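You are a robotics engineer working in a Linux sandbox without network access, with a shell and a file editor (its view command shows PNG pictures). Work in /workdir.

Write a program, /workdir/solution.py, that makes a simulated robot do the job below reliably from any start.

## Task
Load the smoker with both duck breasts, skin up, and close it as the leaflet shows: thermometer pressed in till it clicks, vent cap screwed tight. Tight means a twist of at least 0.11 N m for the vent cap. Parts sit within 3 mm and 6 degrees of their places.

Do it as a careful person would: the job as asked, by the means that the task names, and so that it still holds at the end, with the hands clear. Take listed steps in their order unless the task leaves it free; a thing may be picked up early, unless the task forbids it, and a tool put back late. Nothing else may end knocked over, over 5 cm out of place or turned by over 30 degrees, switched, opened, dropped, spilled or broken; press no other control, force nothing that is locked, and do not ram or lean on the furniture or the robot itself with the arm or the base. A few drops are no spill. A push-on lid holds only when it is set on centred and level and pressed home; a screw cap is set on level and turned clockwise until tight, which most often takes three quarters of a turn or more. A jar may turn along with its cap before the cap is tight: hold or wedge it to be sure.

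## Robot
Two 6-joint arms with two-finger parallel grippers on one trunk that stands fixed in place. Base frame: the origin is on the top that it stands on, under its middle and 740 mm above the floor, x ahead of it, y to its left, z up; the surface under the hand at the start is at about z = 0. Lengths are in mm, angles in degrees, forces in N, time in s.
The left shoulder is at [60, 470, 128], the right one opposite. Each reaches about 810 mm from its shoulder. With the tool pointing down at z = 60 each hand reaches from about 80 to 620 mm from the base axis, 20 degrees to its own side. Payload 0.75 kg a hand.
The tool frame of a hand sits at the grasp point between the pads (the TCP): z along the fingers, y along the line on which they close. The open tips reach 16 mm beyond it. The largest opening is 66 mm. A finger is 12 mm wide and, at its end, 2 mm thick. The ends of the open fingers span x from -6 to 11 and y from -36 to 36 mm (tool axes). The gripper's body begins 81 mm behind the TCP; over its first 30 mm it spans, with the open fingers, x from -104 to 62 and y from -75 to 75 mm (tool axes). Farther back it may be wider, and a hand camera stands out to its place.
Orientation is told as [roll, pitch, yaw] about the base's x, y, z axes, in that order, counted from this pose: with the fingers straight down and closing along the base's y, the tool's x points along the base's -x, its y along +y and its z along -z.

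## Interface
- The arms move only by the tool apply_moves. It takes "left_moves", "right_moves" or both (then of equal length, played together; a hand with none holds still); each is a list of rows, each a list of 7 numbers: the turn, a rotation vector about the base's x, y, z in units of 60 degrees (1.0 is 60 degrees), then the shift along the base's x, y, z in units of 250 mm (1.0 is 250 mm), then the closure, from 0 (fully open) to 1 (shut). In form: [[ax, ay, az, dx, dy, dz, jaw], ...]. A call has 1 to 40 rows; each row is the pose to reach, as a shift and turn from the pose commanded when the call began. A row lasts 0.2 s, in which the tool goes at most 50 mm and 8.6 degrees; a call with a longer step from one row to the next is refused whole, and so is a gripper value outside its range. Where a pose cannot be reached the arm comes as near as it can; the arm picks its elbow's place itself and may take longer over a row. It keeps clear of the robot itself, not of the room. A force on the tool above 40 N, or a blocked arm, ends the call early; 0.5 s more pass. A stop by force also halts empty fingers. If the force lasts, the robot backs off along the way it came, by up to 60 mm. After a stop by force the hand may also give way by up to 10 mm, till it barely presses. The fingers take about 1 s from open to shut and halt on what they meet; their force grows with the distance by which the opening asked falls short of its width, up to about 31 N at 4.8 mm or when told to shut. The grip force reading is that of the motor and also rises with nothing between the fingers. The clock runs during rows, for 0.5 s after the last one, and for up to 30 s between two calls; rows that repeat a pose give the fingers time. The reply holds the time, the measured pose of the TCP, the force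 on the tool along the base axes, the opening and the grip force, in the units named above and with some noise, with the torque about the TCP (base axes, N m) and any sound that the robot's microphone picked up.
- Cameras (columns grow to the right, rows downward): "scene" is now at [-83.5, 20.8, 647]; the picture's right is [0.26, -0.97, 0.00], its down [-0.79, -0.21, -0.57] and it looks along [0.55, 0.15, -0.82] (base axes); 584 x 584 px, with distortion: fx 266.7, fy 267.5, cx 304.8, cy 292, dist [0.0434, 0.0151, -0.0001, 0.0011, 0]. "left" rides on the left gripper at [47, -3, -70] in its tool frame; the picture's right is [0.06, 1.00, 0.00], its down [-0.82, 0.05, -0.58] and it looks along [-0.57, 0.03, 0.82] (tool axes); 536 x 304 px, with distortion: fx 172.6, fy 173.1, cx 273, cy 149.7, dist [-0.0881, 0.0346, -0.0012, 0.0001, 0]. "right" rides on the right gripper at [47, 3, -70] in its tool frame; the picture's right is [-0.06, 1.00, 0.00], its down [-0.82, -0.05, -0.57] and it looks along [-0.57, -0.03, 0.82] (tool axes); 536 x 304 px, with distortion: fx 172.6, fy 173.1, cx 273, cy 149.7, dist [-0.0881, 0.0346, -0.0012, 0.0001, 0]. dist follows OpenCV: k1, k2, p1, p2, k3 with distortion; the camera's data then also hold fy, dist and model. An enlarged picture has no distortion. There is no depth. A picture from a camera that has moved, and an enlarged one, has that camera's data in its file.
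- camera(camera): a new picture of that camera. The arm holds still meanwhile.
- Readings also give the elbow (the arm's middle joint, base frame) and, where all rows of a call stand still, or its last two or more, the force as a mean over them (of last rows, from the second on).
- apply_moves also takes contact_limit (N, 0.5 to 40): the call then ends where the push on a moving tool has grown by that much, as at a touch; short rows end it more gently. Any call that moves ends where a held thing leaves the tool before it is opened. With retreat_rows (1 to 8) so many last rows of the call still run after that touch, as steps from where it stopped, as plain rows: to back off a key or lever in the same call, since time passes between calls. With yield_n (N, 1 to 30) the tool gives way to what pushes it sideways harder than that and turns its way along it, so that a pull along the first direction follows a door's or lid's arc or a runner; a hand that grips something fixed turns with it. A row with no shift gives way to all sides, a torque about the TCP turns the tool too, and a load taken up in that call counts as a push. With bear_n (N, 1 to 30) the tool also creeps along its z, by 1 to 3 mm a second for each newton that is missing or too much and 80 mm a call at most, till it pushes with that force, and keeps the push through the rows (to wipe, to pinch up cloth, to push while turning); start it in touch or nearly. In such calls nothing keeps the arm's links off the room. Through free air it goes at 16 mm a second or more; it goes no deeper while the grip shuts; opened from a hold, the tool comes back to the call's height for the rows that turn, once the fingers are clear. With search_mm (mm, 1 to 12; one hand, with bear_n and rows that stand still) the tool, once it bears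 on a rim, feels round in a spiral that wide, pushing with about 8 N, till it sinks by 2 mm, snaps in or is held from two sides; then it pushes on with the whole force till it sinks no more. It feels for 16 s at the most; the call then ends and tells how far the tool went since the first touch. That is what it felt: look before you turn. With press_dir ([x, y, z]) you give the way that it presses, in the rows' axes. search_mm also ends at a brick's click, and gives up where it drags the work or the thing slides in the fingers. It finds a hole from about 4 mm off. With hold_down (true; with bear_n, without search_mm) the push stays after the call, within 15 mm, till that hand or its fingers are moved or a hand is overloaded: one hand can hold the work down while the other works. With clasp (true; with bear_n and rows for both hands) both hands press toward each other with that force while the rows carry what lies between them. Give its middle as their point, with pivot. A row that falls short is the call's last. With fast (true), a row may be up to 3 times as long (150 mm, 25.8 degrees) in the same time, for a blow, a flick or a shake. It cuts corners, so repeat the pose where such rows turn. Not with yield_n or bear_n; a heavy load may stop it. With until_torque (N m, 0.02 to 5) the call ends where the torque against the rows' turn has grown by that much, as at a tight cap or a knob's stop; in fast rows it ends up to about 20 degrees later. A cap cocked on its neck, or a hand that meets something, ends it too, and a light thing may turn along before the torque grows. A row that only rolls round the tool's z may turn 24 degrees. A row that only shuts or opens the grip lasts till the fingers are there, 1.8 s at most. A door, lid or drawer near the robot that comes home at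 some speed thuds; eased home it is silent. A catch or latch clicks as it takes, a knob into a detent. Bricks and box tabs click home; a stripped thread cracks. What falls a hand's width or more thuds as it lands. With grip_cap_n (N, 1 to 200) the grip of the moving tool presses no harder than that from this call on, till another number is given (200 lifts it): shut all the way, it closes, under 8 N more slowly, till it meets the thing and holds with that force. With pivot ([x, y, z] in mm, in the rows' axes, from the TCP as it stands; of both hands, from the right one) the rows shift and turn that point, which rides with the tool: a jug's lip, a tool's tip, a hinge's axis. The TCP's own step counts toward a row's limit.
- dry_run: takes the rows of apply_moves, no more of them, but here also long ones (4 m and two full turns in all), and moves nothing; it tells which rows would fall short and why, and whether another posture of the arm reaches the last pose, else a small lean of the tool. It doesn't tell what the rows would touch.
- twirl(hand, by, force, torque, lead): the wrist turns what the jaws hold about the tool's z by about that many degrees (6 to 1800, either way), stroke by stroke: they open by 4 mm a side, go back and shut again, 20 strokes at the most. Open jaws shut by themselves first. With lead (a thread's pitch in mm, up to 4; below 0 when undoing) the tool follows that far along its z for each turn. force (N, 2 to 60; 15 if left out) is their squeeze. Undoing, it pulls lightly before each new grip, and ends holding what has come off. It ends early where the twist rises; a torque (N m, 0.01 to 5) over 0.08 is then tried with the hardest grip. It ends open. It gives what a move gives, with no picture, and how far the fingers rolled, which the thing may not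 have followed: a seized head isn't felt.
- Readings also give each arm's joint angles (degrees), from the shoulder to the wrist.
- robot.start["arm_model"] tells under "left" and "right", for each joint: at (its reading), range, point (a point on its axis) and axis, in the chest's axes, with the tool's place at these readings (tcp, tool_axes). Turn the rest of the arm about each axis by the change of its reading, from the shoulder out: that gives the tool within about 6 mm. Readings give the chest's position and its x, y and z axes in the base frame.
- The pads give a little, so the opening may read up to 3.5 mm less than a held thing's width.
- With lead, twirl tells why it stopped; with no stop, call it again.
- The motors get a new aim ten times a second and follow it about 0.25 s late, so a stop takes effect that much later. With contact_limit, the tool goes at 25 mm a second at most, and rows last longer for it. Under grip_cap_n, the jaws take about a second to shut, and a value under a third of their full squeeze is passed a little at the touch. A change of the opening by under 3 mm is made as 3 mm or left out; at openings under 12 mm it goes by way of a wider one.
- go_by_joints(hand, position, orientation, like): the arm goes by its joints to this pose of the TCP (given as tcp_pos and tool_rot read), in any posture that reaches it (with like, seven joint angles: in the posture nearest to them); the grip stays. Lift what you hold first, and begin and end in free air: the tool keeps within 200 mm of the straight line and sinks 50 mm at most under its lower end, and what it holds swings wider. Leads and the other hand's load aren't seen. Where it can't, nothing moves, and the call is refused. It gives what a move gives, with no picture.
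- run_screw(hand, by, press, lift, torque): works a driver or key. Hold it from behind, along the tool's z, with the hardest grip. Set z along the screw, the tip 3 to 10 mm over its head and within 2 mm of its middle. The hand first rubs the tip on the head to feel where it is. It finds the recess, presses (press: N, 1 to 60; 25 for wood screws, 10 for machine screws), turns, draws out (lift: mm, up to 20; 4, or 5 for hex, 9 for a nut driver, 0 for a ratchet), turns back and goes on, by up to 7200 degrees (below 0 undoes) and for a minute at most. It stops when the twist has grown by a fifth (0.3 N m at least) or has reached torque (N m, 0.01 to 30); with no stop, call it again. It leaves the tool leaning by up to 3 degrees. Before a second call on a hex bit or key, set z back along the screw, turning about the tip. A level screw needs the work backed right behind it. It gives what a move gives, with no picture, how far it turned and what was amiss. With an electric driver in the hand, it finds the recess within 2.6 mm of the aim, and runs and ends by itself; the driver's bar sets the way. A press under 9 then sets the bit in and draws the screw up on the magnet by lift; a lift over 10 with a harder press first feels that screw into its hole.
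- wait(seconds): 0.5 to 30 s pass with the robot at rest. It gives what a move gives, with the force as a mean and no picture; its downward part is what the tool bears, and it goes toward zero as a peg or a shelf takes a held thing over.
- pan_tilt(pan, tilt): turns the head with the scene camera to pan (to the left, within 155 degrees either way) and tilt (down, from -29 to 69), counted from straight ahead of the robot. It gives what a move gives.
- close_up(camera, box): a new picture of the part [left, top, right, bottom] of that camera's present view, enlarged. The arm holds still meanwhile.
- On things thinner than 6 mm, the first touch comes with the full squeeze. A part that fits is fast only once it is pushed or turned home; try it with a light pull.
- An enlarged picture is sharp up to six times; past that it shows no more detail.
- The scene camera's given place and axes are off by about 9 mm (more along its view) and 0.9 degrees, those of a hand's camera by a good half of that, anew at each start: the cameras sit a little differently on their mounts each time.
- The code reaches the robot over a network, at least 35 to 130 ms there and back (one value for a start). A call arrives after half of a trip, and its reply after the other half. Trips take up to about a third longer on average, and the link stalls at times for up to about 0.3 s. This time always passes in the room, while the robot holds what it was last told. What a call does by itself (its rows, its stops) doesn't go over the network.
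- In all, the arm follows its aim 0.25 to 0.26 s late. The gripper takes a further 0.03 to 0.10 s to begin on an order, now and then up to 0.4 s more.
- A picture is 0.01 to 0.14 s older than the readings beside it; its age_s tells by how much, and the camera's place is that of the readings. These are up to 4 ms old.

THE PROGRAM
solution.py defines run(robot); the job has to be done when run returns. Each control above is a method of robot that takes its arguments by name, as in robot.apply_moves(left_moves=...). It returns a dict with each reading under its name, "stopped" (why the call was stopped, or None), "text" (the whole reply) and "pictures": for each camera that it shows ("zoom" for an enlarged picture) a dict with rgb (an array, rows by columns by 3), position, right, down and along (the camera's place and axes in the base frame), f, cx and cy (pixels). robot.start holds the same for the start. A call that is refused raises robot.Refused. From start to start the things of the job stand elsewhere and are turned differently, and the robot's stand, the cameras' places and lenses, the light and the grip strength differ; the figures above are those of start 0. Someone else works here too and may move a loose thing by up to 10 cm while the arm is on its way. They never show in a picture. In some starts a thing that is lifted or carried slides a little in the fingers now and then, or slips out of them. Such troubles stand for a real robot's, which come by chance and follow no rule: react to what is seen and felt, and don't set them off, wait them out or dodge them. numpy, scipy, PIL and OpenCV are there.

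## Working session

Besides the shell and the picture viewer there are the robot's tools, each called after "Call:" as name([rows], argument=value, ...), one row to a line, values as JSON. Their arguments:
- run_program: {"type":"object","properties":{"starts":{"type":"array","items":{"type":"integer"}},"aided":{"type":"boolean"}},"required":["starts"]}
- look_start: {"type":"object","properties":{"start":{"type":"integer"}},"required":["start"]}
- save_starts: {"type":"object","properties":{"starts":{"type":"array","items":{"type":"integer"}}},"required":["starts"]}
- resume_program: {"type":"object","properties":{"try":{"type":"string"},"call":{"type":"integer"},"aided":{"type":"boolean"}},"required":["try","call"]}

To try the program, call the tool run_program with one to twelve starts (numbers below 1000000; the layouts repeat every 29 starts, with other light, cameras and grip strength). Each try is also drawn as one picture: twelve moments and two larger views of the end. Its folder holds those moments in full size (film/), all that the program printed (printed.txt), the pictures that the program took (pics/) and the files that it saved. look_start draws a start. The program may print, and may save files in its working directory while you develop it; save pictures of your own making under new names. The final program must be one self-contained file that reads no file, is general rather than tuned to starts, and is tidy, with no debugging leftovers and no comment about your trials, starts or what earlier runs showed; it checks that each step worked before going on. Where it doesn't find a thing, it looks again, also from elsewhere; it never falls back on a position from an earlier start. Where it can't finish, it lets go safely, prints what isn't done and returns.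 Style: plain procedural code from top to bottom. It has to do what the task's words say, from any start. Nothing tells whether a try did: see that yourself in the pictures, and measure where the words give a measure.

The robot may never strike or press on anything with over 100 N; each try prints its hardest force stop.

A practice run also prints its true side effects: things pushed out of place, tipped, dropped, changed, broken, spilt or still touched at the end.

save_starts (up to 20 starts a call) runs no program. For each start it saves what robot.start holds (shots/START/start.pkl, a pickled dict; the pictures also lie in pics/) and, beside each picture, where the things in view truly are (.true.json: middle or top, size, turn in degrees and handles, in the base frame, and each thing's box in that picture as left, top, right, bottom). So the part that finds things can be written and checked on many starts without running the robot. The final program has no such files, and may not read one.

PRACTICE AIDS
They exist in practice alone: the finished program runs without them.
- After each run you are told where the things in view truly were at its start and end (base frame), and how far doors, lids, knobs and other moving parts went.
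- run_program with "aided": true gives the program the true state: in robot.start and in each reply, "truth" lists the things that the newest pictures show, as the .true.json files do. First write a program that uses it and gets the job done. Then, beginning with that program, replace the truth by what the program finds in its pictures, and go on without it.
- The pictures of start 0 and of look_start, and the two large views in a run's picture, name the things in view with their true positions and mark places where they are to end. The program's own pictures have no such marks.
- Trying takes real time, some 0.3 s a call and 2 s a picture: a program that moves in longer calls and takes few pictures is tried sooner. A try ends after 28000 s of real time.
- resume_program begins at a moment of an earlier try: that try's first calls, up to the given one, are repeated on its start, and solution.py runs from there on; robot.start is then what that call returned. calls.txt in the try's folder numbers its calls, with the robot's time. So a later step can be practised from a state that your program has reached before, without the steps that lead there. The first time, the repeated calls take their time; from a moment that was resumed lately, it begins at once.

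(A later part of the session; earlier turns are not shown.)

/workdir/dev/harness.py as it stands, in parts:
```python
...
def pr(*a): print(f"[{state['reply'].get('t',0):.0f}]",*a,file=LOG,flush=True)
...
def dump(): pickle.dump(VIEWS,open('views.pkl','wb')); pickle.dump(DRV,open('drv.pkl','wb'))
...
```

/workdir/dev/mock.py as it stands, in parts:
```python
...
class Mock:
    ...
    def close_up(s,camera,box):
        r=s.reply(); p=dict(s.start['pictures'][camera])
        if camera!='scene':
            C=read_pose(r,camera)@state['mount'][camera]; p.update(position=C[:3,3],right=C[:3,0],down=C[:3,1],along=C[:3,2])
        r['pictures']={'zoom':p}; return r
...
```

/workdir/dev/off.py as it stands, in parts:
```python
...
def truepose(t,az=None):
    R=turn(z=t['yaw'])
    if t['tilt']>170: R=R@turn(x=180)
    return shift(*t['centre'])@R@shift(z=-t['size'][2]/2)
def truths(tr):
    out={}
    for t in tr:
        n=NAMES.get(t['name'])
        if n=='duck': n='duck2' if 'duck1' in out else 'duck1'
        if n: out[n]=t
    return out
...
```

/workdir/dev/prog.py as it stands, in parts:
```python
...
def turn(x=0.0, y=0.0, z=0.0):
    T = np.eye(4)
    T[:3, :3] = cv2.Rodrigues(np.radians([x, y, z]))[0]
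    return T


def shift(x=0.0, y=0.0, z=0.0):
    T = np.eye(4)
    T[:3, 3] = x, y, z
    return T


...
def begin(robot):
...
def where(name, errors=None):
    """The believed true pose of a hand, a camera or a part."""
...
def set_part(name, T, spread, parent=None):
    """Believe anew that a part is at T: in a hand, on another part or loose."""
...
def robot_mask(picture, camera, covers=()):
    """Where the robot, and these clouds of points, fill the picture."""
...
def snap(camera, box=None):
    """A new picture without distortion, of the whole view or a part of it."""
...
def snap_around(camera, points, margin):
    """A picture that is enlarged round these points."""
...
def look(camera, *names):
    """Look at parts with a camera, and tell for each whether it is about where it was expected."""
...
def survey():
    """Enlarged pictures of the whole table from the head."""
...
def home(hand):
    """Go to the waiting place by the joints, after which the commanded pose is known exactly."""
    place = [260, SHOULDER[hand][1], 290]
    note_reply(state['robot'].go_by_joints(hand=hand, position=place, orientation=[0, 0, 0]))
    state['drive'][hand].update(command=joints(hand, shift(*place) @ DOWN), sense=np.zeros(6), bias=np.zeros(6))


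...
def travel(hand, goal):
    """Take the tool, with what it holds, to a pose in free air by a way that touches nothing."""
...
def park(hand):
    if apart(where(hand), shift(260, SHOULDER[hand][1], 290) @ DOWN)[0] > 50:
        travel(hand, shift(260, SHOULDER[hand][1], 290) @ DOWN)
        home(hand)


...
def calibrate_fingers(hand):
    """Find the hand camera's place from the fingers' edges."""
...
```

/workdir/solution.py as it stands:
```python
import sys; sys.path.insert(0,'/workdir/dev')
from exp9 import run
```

View /workdir/view/a.png

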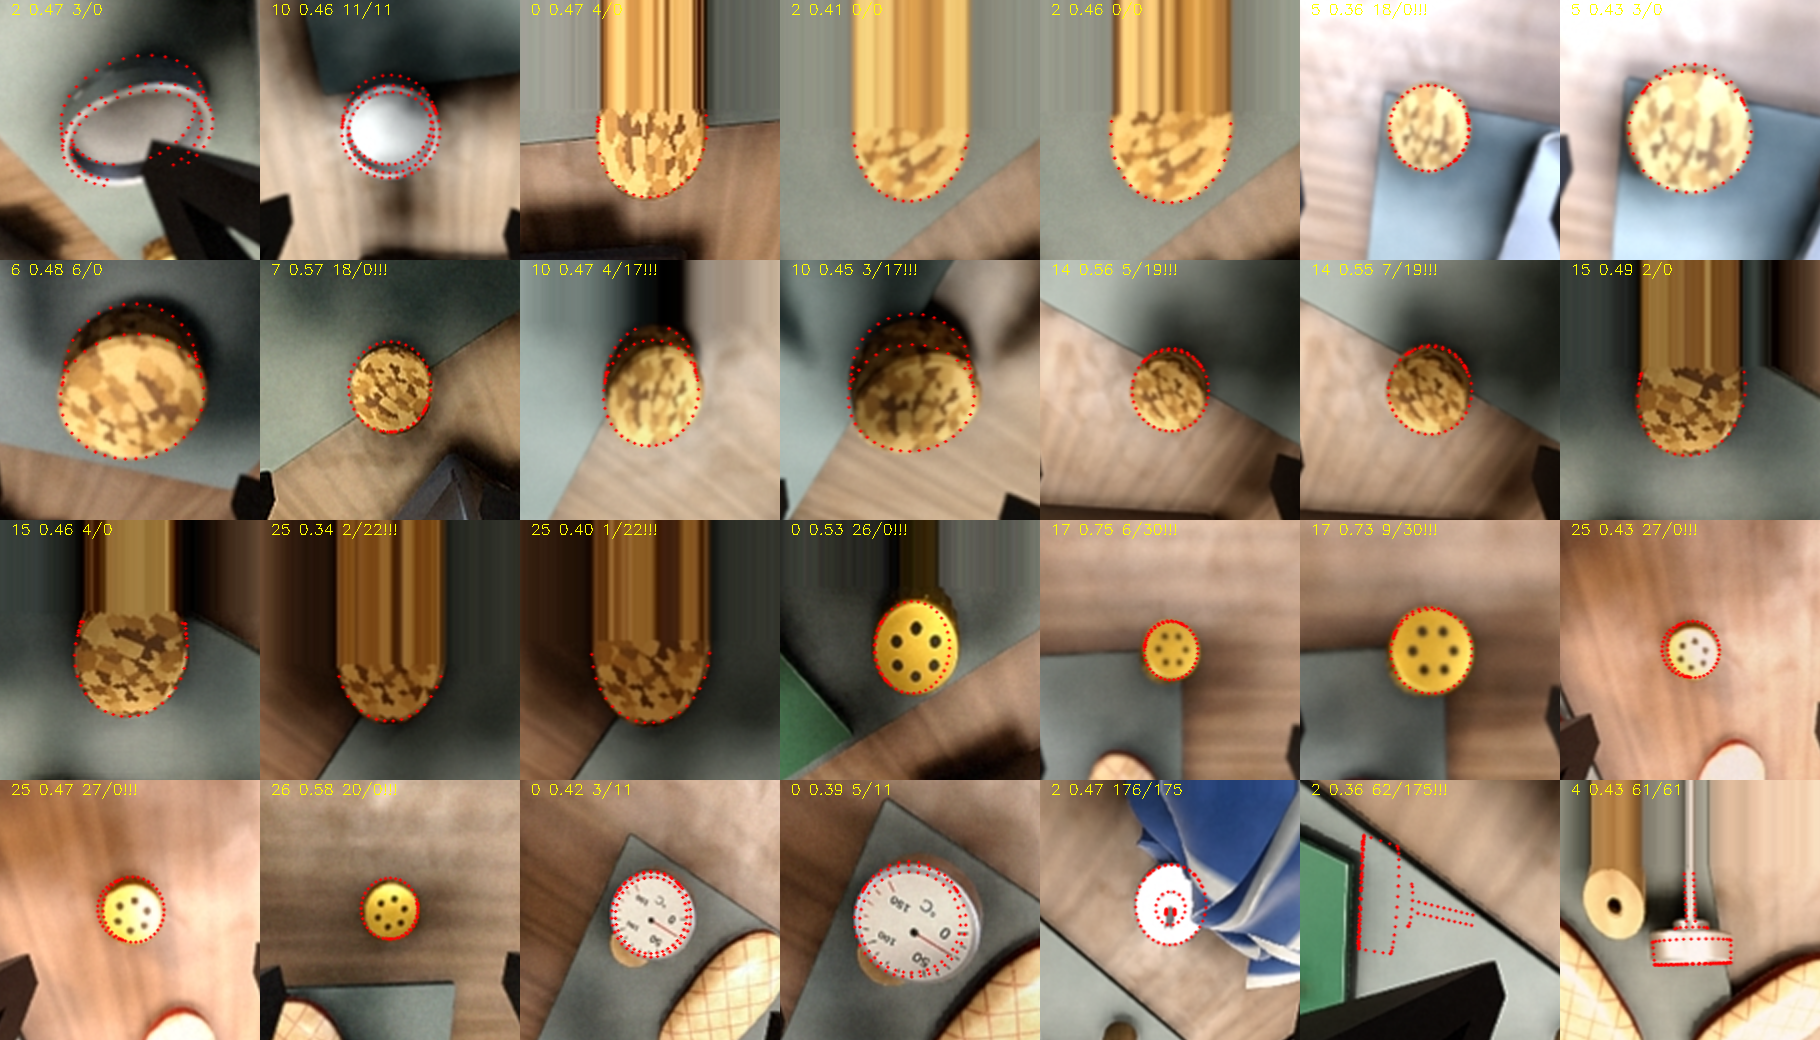

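```bash
cd /workdir/dev
cat > exp11.py <<'EOF'
from harness import *
import traceback
def run(robot):
  out=[]
  def keep(p,tag,cam):
    os.makedirs('sv',exist_ok=True); cv2.imwrite(f"sv/{p['no']:03d}.png",p['rgb'][:,:,::-1])
    out.append(dict({k:v for k,v in p.items() if k not in('rgb','gradients','mask','ov')},tag=tag,cam=cam,C=where(cam+' camera'),mask=np.packbits(robot_mask(p,cam)))); return out[-1]
  try:
    begin(robot)
    for h in HANDS: home(h)
    for h in HANDS: calibrate_fingers(h)
    S=[keep(p,'tile','scene') for p in survey()]
    TR=robot.close_up(camera='scene',box=[0,0,584,584])['truth']; tr=truths(TR)
    pickle.dump(dict(pics=[{k:v for k,v in p.items() if k!='mask'} for p in S],truth=TR,reply={k:v for k,v in state['reply'].items() if k!='pictures'}),open('survey.pkl','wb'))
    for n,t in tr.items(): set_part(n,truepose(t),[3,3,.3,.15,.15,2] if n=='pan' else [5,5,2,2,2,3])
    look('scene','pan')
    names=[n for n in('cup','puck','cap','thermometer','duck1','duck2') if n in tr]
    for n in names: keep(snap_around('scene',np.array([tr[n]['centre']],float),55 if 'duck' not in n else 85),n,'scene')
    for n in names:
        c=np.array(tr[n]['centre'],float); h='left' if n in('cup','puck') else 'right'
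        a=np.degrees(np.arctan2(*(c-SHOULDER[h])[1::-1]))
        T=shift(*c)@turn(z=a)@DOWN@shift(55,0,-90)
        travel(h,T); keep(snap(h),n+'w',h); keep(snap_around(h,c[None],55 if 'duck' not in n else 85),n,h)
    for h in HANDS: park(h)
  except Exception: pr(traceback.format_exc())
  pickle.dump((out,tr),open('out.pkl','wb'))
EOF
sed -i 's/from exp[0-9]* import/from exp11 import/' ../solution.py; python mock.py exp11 10 27
```

```text
== 10 7s 34 calls cpu 1 
Traceback (most recent call last):
  File "/workdir/dev/exp11.py", line 23, in run
    travel(h,T); keep(snap(h),n+'w',h); keep(snap_around(h,c[None],55 if 'duck' not in n else 85),n,h)
                 ~~~~^^^^^^^^^^^^^^^^^
  File "/workdir/dev/exp11.py", line 6, in keep
    os.makedirs('sv',exist_ok=True); cv2.imwrite(f"sv/{p['no']:03d}.png",p['rgb'][:,:,::-1])
                                                       ~^^^^^^
KeyError: 'no'


== 27 7s 32 calls cpu 0 
Traceback (most recent call last):
  File "/workdir/dev/exp11.py", line 23, in run
    travel(h,T); keep(snap(h),n+'w',h); keep(snap_around(h,c[None],55 if 'duck' not in n else 85),n,h)
                 ~~~~^^^^^^^^^^^^^^^^^
  File "/workdir/dev/exp11.py", line 6, in keep
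    os.makedirs('sv',exist_ok=True); cv2.imwrite(f"sv/{p['no']:03d}.png",p['rgb'][:,:,::-1])
                                                       ~^^^^^^
KeyError: 'no'
```

```bash
cd /workdir; ls dev dev/src; wc -l dev/src/*
```

```text
dev:
__pycache__
a1.py
a2.py
allv.pkl
armerr.pkl
base0.py
build.sh
d_pan.py
d_sec.py
d_tray.py
dims.py
exp1.py
exp10.py
exp11.py
exp2.py
exp3.py
exp4.py
exp5.py
exp6.py
exp7.py
exp8.py
exp9.py
fit0.py
harness.py
m_arm.py
m_fing.py
m_pan.py
m_pan2.py
m_pan3.py
m_parts.py
mock.py
mont.py
off.py
ov.py
prog.py
src
sur.py
sv.py
t1.py
t10.py
t2.py
t3.py
t4.py
t5.py
t6.py
t7.py
t8.py
t9.py
t_col.py
t_det.py
t_det2.py
t_ekf.py
t_plan.py
v1.py
v2.py
v_ims.py
v_mask.py
vv.py

dev/src:
10_base.py
20_shapes.py
30_belief.py
40_fit.py
45_find.py
50_move.py
60_plan.py
70_act.py
80_close.py
   94 dev/src/10_base.py
  158 dev/src/20_shapes.py
  141 dev/src/30_belief.py
  191 dev/src/40_fit.py
  163 dev/src/45_find.py
  133 dev/src/50_move.py
  169 dev/src/60_plan.py
  125 dev/src/70_act.py
   79 dev/src/80_close.py
 1253 total
```

```bash
cd /workdir/dev; cat src/10_base.py src/20_shapes.py src/30_belief.py
```

```text
"""Loads the stovetop smoker and closes it in the order that its leaflet shows.

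Parts are found by fitting their edges to the pictures. One Kalman filter holds the parts' poses
together with the errors of the arms and cameras, so every picture also calibrates the robot.
Lengths are in mm, angles in degrees, poses are 4 x 4 matrices.
"""
import itertools

import cv2
import numpy as np

HANDS = ('left', 'right')
PARTS = ('pan', 'cup', 'puck', 'tray', 'rack', 'duck1', 'duck2', 'lid', 'thermometer', 'cap')
state = {}
inv, norm = np.linalg.inv, np.linalg.norm


# ---------------------------------------------------------------- poses

def turn(x=0.0, y=0.0, z=0.0):
    T = np.eye(4)
    T[:3, :3] = cv2.Rodrigues(np.radians([x, y, z]))[0]
    return T


def shift(x=0.0, y=0.0, z=0.0):
    T = np.eye(4)
    T[:3, 3] = x, y, z
    return T


def twist(d):
    return shift(*d[:3]) @ turn(*d[3:])


def untwist(T):
    return np.r_[T[:3, 3], np.degrees(cv2.Rodrigues(T[:3, :3])[0].ravel())]


def apart(A, B):
    """The distance and the angle between two poses."""
    d = untwist(inv(A) @ B)
    return norm(d[:3]), norm(d[3:])


def carry(T, points):
    return points @ T[:3, :3].T + T[:3, 3]


def unit(v):
    return v / (norm(v, axis=-1, keepdims=True) + 1e-9)


def tilt_of(T):
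    return np.degrees(np.arccos(np.clip(T[2, 2], -1, 1)))


def yaw_of(T):
    return np.degrees(np.arctan2(T[1, 0] - T[0, 1], T[0, 0] + T[1, 1]))


DOWN = np.diag([-1.0, 1.0, -1.0, 1.0])


# ---------------------------------------------------------------- arms

SHOULDER = {'left': np.array([60.0, 470.0, 128.0]), 'right': np.array([60.0, -470.0, 128.0])}
UPPER_ARM, FOREARM, HAND, ELBOW_BEND = 305.9, 300.0, 199.8, 11.3


def links(hand, q):
    """Poses of the elbow, the wrist and the tool."""
    elbow = shift(*SHOULDER[hand]) @ turn(z=q[0]) @ turn(y=q[1] + ELBOW_BEND) @ shift(z=UPPER_ARM)
    wrist = elbow @ turn(y=q[2] - ELBOW_BEND) @ shift(z=FOREARM) @ turn(z=q[3])
    return elbow, wrist, wrist @ turn(y=q[4]) @ turn(z=q[5]) @ shift(z=HAND)


def joints(hand, T):
    w = T[:3, 3] - HAND * T[:3, 2] - SHOULDER[hand]
    span = np.clip(norm(w), 50, UPPER_ARM + FOREARM - 0.01)
    base = np.degrees(np.arctan2(w[1], w[0]))
    upper = np.degrees(np.arctan2(np.hypot(w[0], w[1]), w[2])
                       - np.arccos((UPPER_ARM ** 2 + span ** 2 - FOREARM ** 2) / (2 * UPPER_ARM * span)))
    bend = 180 - np.degrees(np.arccos((UPPER_ARM ** 2 + FOREARM ** 2 - span ** 2) / (2 * UPPER_ARM * FOREARM)))
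    M = (turn(z=base) @ turn(y=upper + bend)).T @ T
    wrist = np.degrees([np.arctan2(M[1, 2], M[0, 2]), np.arccos(np.clip(M[2, 2], -1, 1)), np.arctan2(M[2, 1], -M[2, 0])])
    return np.r_[base, upper - ELBOW_BEND, bend + ELBOW_BEND, wrist]


def read_pose(reply, hand):
    roll, pitch, yaw = reply[hand + '_tool_rot']
    return shift(*reply[hand + '_tcp_pos']) @ turn(z=yaw) @ turn(y=pitch) @ turn(x=roll) @ DOWN


# ---------------------------------------------------------------- shapes
# A part's frame lies in the middle of its foot. A solid is (round, x, y, a, b, bottom, top, wall).
# An edge sample is a point, its direction and a radius: with a radius it is a rod's outline.

def block(a, b, bottom, top, wall=0.0, x=0.0, y=0.0):
    return False, x, y, a, b, bottom, top, wall


def drum(r, bottom, top, wall=0.0, x=0.0, b=None):
    return True, x, 0.0, r, b or r, bottom, top, wall


def line(a, b, count, radius=0.0):
    a, b = np.array(a, float), np.array(b, float)
    t = (np.arange(count)[:, None] + 0.5) / count
    return np.c_[a + t * (b - a), np.tile(unit(b - a), (count, 1)), np.full(count, radius)]


def rod(a, b, count, radius):
    return np.vstack([line(a, b, count, radius), line(b, a, count, radius)])


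def oval(a, z, count=36, x=0.0, b=None, power=2.0, radius=0.0):
    b = b or a
    t = np.linspace(0, 2 * np.pi, 721)
    curve = np.c_[np.cos(t), np.sin(t)]
    curve = curve / (abs(curve) ** power).sum(1, keepdims=True) ** (1 / power) * [a, b]
    length = np.r_[0, np.cumsum(norm(np.diff(curve, axis=0), axis=1))]
    i = np.searchsorted(length, (np.arange(count) + 0.5) / count * length[-1])
    return np.c_[curve[i] + [x, 0], np.full(count, z), unit(curve[i + 1] - curve[i - 1]), np.zeros(count), np.full(count, radius)]


def frame(a, b, z, radius=0.0, corner=10.0):
    sides = [line((s * (corner - a), -s * b, z), (s * (a - corner), -s * b, z), 18, radius) for s in (1, -1)]
    ends = [line((s * a, s * (corner - b), z), (s * a, s * (b - corner), z), 14, radius) for s in (1, -1)]
    return np.vstack(sides + ends)


def bead(a, b, top, radius):
    return np.vstack([frame(a - radius, b - radius, top - radius, s * radius) for s in (1, -1)])


def upright(r, bottom, top, count=4, x=0.0, y=0.0):
    return rod((x, y, bottom), (x, y, top), count, r)


VENT, GROMMET = -88.3, 98.5
SOLIDS = {
    'pan': [block(119.8, 82.3, 0, 92.8, 2.4), block(118, 80, 0, 4), drum(33, 4, 9, 4.2),
            *[block(8.4, 79, 4, 30.2, x=s * 108.8) for s in (1, -1)],
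            *[block(11, 35, 73, 79.3, x=s * 131) for s in (1, -1)]],
    'cup': [drum(28, 0, 15.5, 3.2), drum(26, 0, 5)],
    'puck': [drum(23.4, 0, 19)],
    'tray': [block(112.8, 75.1, 0, 11.5, 2.2), block(112, 74, 0, 3), drum(8.8, 3, 20)],
    'rack': [block(5, 22, 46, 56)],
    'duck': [drum(25, 0, 20, b=58), drum(15, 20, 26, b=45)],
    'lid': [block(120, 82.5, 7, 10.7), block(116, 78.5, 0, 7), drum(18.3, 21.5, 36), drum(9, 10, 22), drum(10.5, 10, 25, 3.7, VENT),
            drum(10, 10, 16, 7, GROMMET)],
    'cap': [drum(15.8, 0, 16.7)],
    'thermometer': [drum(22, 39, 49.7), drum(9, 33, 39), drum(2.4, 2, 33)],
    'holder': [drum(13, 0, 34)],
}
EDGES = {
    'pan': [bead(120, 82.5, 94, 1.3), frame(120, 82.5, 0), frame(100.4, 79.6, 4),
            oval(28.8, 4), oval(28.8, 8), oval(33, 4), oval(33, 10.5),
            *[line((s * x, -60, 30.2), (s * x, 60, 30.2), 14) for s in (1, -1) for x in (100.2, 116.7)],
            *[line((s * 142, -26, 79.3), (s * 142, 26, 79.3), 8) for s in (1, -1)]],
    'cup': [oval(28, 15.7), oval(24.5, 14.9), oval(24.5, 5), oval(28, 0), upright(28, 1, 15)],
    'puck': [oval(23.4, 19), oval(23.4, 0), upright(23.4, 1, 18)],
    'tray': [bead(113, 75.3, 12.8, 1.3), frame(109.7, 72, 3.5), frame(112.6, 74.9, 0),
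             oval(7.8, 20, 20, radius=1), oval(8.8, 3, 20), upright(8.8, 4, 19)],
    'rack': [bead(101.4, 65.6, 25.3, 2), rod((0, -20, 51.3), (0, 20, 51.3), 12, 5.7),
             *[rod((x, -55, 23.3), (x, 55, 23.3), 4, 1.3) for x in (np.arange(10) - 4.5) * 18.2],
             *[upright(2, 2, 19, 3, x, y) for x in (-99, 99) for y in (-55, 55)]],
    'duck': [oval(17.5, 12, 64, b=51, power=2.3, radius=10)],
    'lid': [frame(120, 82.5, 10.7), frame(120, 82.5, 7), oval(16.5, 35.3, 28, radius=2), oval(18.5, 21.8, 28), upright(18.5, 23, 34),
            oval(10.6, 25, 16, VENT), oval(6.7, 25.3, 16, VENT), oval(10.6, 10.7, 16, VENT),
            oval(10.1, 17, 16, GROMMET), oval(2.7, 16, 10, GROMMET), oval(10, 10.7, 16, GROMMET)],
    'cap': [oval(15.8, 16.7), oval(15.8, 0), upright(15.8, 1, 15)],
    'thermometer': [oval(22, 49.7), oval(22, 39), oval(19.8, 50), upright(22, 40, 49, 3), oval(9, 33, 16), upright(2.45, 6, 31, 10)],
    'holder': [oval(13, 34, 24), oval(13, 0, 24), upright(13, 2, 32, 8)],
}
EDGES = {kind: np.vstack(pieces) for kind, pieces in EDGES.items()}


def kind_of(name):
    return name.rstrip('12')


def finger_edges(width):
    pairs = (((7, 0, 16.3), (-1.3, 0, 16), 6), ((7.3, 1.6, 16.3), (12.9, 13.4, -10.9), 14), ((-2.4, 0, 15.9), (-17.2, 4.1, -24.9), 14))
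    return np.vstack([line(*[(x, s * (width / 2 + y), z) for x, y, z in (a, b)], count) for s in (1, -1) for a, b, count in pairs])


FINGER = np.array([(8.1, 0, 16.3), (-2.4, 0, 16), (7.3, 1.6, 16.3), (-2.4, 1.6, 16), (12.9, 13.4, -11), (-11, 13.4, -11),
                   (20, 22, -50), (-26, 22, -50), (20, 6, -50), (-26, 6.6, -50), (18, 24, -64), (18, 6, -64)])
CARRIAGE = np.array([(30, 12, -45), (30, 60, -45), (0, 25, -55), (0, 60, -55)])


def fingers(width, shape=FINGER):
    return [(shape + [0, width / 2, 0]) * [1, s, 1] for s in (1, -1)]


GRIPPER = [block(30, 75, -112, -81), block(26, 23, -140, -81, x=-80), block(10, 10, -92, -66, x=53), block(36, 32, -200, -112)]
BALL = unit(np.array([p for p in itertools.product((-1.0, 0.0, 1.0), repeat=3) if any(p)]))


def corners(solid):
    _, x, y, a, b, bottom, top, _ = solid
    return np.array(list(itertools.product((x - a, x + a), (y - b, y + b), (bottom, top))))


def distance(solids, points):
    """How far points are from the solids; below zero inside them."""
    least = np.full(len(points), np.inf)
    for is_round, x, y, a, b, bottom, top, wall in solids:
        flat = abs(points[:, :2] - [x, y])
        side = (norm(flat / [a, b], axis=1) - 1) * min(a, b) if is_round else (flat - [a, b]).max(1)
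        side = np.maximum(side, -side - wall) if wall else side
        least = np.minimum(least, np.maximum(side, np.maximum(bottom - points[:, 2], points[:, 2] - top)))
    return least


def passage(is_round, a, b, start, ray):
    """Where rays enter and leave an upright prism of endless height, as fractions of their length."""
    o, d = start[:2] / [a, b], ray[:, :2] / [a, b]
    if is_round:
        square = (d * d).sum(1) + 1e-12
        middle = -(d @ o) / square
        half = np.sqrt(np.maximum(middle ** 2 - (o @ o - 1) / square, 0))
        return middle - half, middle + half
    near, far = (-np.sign(d + 1e-12) - o) / (d + 1e-12), (np.sign(d + 1e-12) - o) / (d + 1e-12)
    return near.max(1), far.min(1)


def hidden(solids, eye, points):
    """Which points the solids hide from the eye."""
    ray = points - eye
    depth = np.zeros(len(points))
    for is_round, x, y, a, b, bottom, top, wall in solids:
        start = eye - [x, y, 0]
        levels = (np.array([[bottom + 0.3], [top - 0.3]]) - eye[2]) / (ray[:, 2] + 1e-9)
        low, high = np.maximum(levels.min(0), 0), np.minimum(levels.max(0), 1)
        for sign, inset in ((1, 0.3), (-1, wall - 0.3))[:2 if wall else 1]:
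            enter, leave = passage(is_round, a - inset, b - inset, start, ray)
            depth += sign * np.maximum(np.minimum(leave, high) - np.maximum(enter, low), 0)
    return depth * norm(ray, axis=1) > 0.6


def outline(edges, eye):
    """The points and directions of edge samples as seen from the eye."""
    points, along, radius = edges[:, :3], edges[:, 3:6], edges[:, 6:]
    back = eye - points
    back = back - along * (back * along).sum(1, keepdims=True)
    lean = np.clip(abs(radius) / norm(back, axis=1, keepdims=True), 0, 1)
    return points + radius * np.sqrt(1 - lean ** 2) * unit(np.cross(along, back)) + abs(radius) * lean * unit(back), along


# ---------------------------------------------------------------- belief
# An arm's errors are its joints' offsets, their play, their sag under its own weight, their sag under
# a load and its base's place.

PLAY = np.array([0.25, 0.15, 0.2, 0.25, 0.25, 0.15])
PLAY_TRAVEL = np.array([1.5, 8.0, 8.0, 1.5, 2.0, 2.0])
SPREAD = {**{hand: np.r_[0.9, 0.9, 0.9, 2.2, 2.2, 2.2, PLAY, 0.5, 0.5, 0.4, 0.4, 0.0, 1.5, 1.5, 1.0] for hand in HANDS},
          **{hand + ' camera': np.r_[4.5, 4.5, 4.5, 0.4, 0.4, 0.4] for hand in HANDS},
          'scene camera': np.r_[5.0, 5.0, 10.0, 0.7, 0.7, 0.7],
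          **{name: np.ones(6) for name in PARTS}}
ENDS = np.cumsum([len(spread) for spread in SPREAD.values()])
SLOT = {name: np.arange(end - len(spread), end) for (name, spread), end in zip(SPREAD.items(), ENDS)}
FIT_NOISE = np.array([0.25, 0.25, 0.3, 0.15, 0.15, 0.1])


def camera_pose(picture):
    T = shift(*picture['position'])
    u, _, v = np.linalg.svd(np.array([picture['right'], picture['down'], picture['along']]).T)
    T[:3, :3] = u @ v
    return T


def begin(robot):
    start = robot.start
    state.clear()
    state.update(robot=robot, reply=start, lens=start['pictures'], head=camera_pose(start['pictures']['scene']),
                 errors=np.zeros(ENDS[-1]), cover=np.diag(np.concatenate(list(SPREAD.values())) ** 2),
                 poses={}, parent={}, fitted=set(), fixtures={}, heard=[], random=np.random.default_rng(0),
                 drive={hand: dict(jaw=0.0, weight=0.0, rub=np.ones(6)) for hand in HANDS},
                 q={hand: joints(hand, read_pose(start, hand)) for hand in HANDS},
                 mount={hand: inv(read_pose(start, hand)) @ camera_pose(start['pictures'][hand]) for hand in HANDS})


def joint_errors(hand, q, errors):
    e = errors[SLOT[hand]]
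    elbow, wrist, tool = links(hand, q)
    outward = np.array([np.cos(np.radians(q[0])), np.sin(np.radians(q[0])), 0])
    weight = np.cross(tool[:3, 2], [0, 0, -1])
    wrist_levers = [weight @ wrist[:3, 2], weight @ wrist[:3, 1]]
    reaches = [(a[:3, 3] - b) @ outward / 300 for a, b in ((wrist, SHOULDER[hand]), (tool, SHOULDER[hand]), (tool, elbow[:3, 3]))]
    sag = e[12:16] * [reaches[0] - 1.3, reaches[2] - 1, *wrist_levers] + e[16] * np.r_[reaches[1:], 2 * np.array(wrist_levers)]
    return e[:6] + e[6:12] + np.r_[0, sag, 0]


def where(name, errors=None):
    """The believed true pose of a hand, a camera or a part."""
    errors = state['errors'] if errors is None else errors
    e = errors[SLOT[name]]
    if name in HANDS:
        q = state['q'][name]
        return shift(*e[17:]) @ links(name, q + joint_errors(name, q, errors))[2]
    if name == 'scene camera':
        return state['head'] @ twist(e)
    if name.endswith('camera'):
        hand = name.split()[0]
        return where(hand, errors) @ state['mount'][hand] @ twist(e)
    own = state['poses'][name] @ twist(e)
    return where(state['parent'][name], errors) @ own if state['parent'][name] else own


def holder(name):
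    return state['parent'].get(name) if state['parent'].get(name) in HANDS else None


def lineage(name):
    """A thing and all that carries it."""
    parent = name.split()[0] if name.endswith('camera') else state['parent'].get(name)
    return {name} | (lineage(parent) if parent in SLOT else set())


def forget(slots):
    state['errors'][slots] = state['cover'][slots] = state['cover'][:, slots] = 0


def loosen(name, spread):
    """Trust a part's pose less: along its carrier's axes, and about the fingertips if it is held."""
    own = state['poses'][name]
    pivot = shift(z=8) if holder(name) else shift(*own[:3, 3])
    root = np.array([untwist(inv(own) @ pivot @ twist(d) @ inv(pivot) @ own) for d in np.diag(spread) / 100]).T * 100
    state['cover'][np.ix_(SLOT[name], SLOT[name])] += root @ root.T


def set_part(name, T, spread, parent=None):
    """Believe anew that a part is at T: in a hand, on another part or loose."""
    if holder(name):
        expect_load(holder(name), 0.0)
    state['poses'][name] = inv(where(parent)) @ T if parent else T
    state['parent'][name] = parent
    forget(SLOT[name])
    loosen(name, spread)


def expect_load(hand, weight):
    slot = SLOT[hand][16]
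    forget(slot)
    state['errors'][slot], state['cover'][slot, slot], state['drive'][hand]['weight'] = 0.04 * weight, (0.024 * weight) ** 2, weight


def note_joints(hand, q):
    keep = np.exp(-abs(q - state['q'][hand]) / PLAY_TRAVEL)
    i = SLOT[hand][6:12]
    state['q'][hand] = q
    state['errors'][i] *= keep
    state['cover'][i] *= keep[:, None]
    state['cover'][:, i] *= keep
    state['cover'][i, i] += (1 - keep ** 2) * PLAY ** 2


def relation(viewer, name):
    """The pose of one thing in the frame of another, and its derivative by the errors."""
    T = inv(where(viewer)) @ where(name)
    slope = np.zeros((6, ENDS[-1]))
    for key in lineage(viewer) ^ lineage(name):
        for i in SLOT[key]:
            errors = state['errors'].copy()
            errors[i] += 0.1
            slope[:, i] = untwist(inv(T) @ inv(where(viewer, errors)) @ where(name, errors)) / 0.1
    return T, slope


def learn(slope, root, change, precision):
    """Take in a fit, which is told in units of its prior's spread (root)."""
    gain = state['cover'] @ slope.T @ inv(root).T
    state['errors'] += gain @ change
    state['cover'] -= gain @ (np.eye(6) - inv(precision)) @ gain.T
    for name in state['poses']:
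        state['poses'][name] = state['poses'][name] @ twist(state['errors'][SLOT[name]])
        state['errors'][SLOT[name]] = 0


def assume_level(name, carrier, z):
    """Believe that a part rests level at this height on its carrier."""
    T, slope = relation(carrier, name)
    root = np.linalg.cholesky(slope @ state['cover'] @ slope.T + np.eye(6) * 1e-3)
    spread = np.array([1e3, 1e3, 0.4, 0.25, 0.25, 1e3])
    miss = untwist(inv(T) @ shift(*T[:2, 3], z) @ turn(z=yaw_of(T))) / spread
    weight = root / spread[:, None]
    precision = np.eye(6) + weight.T @ weight
    learn(slope, root, np.linalg.solve(precision, weight.T @ miss), precision)
```

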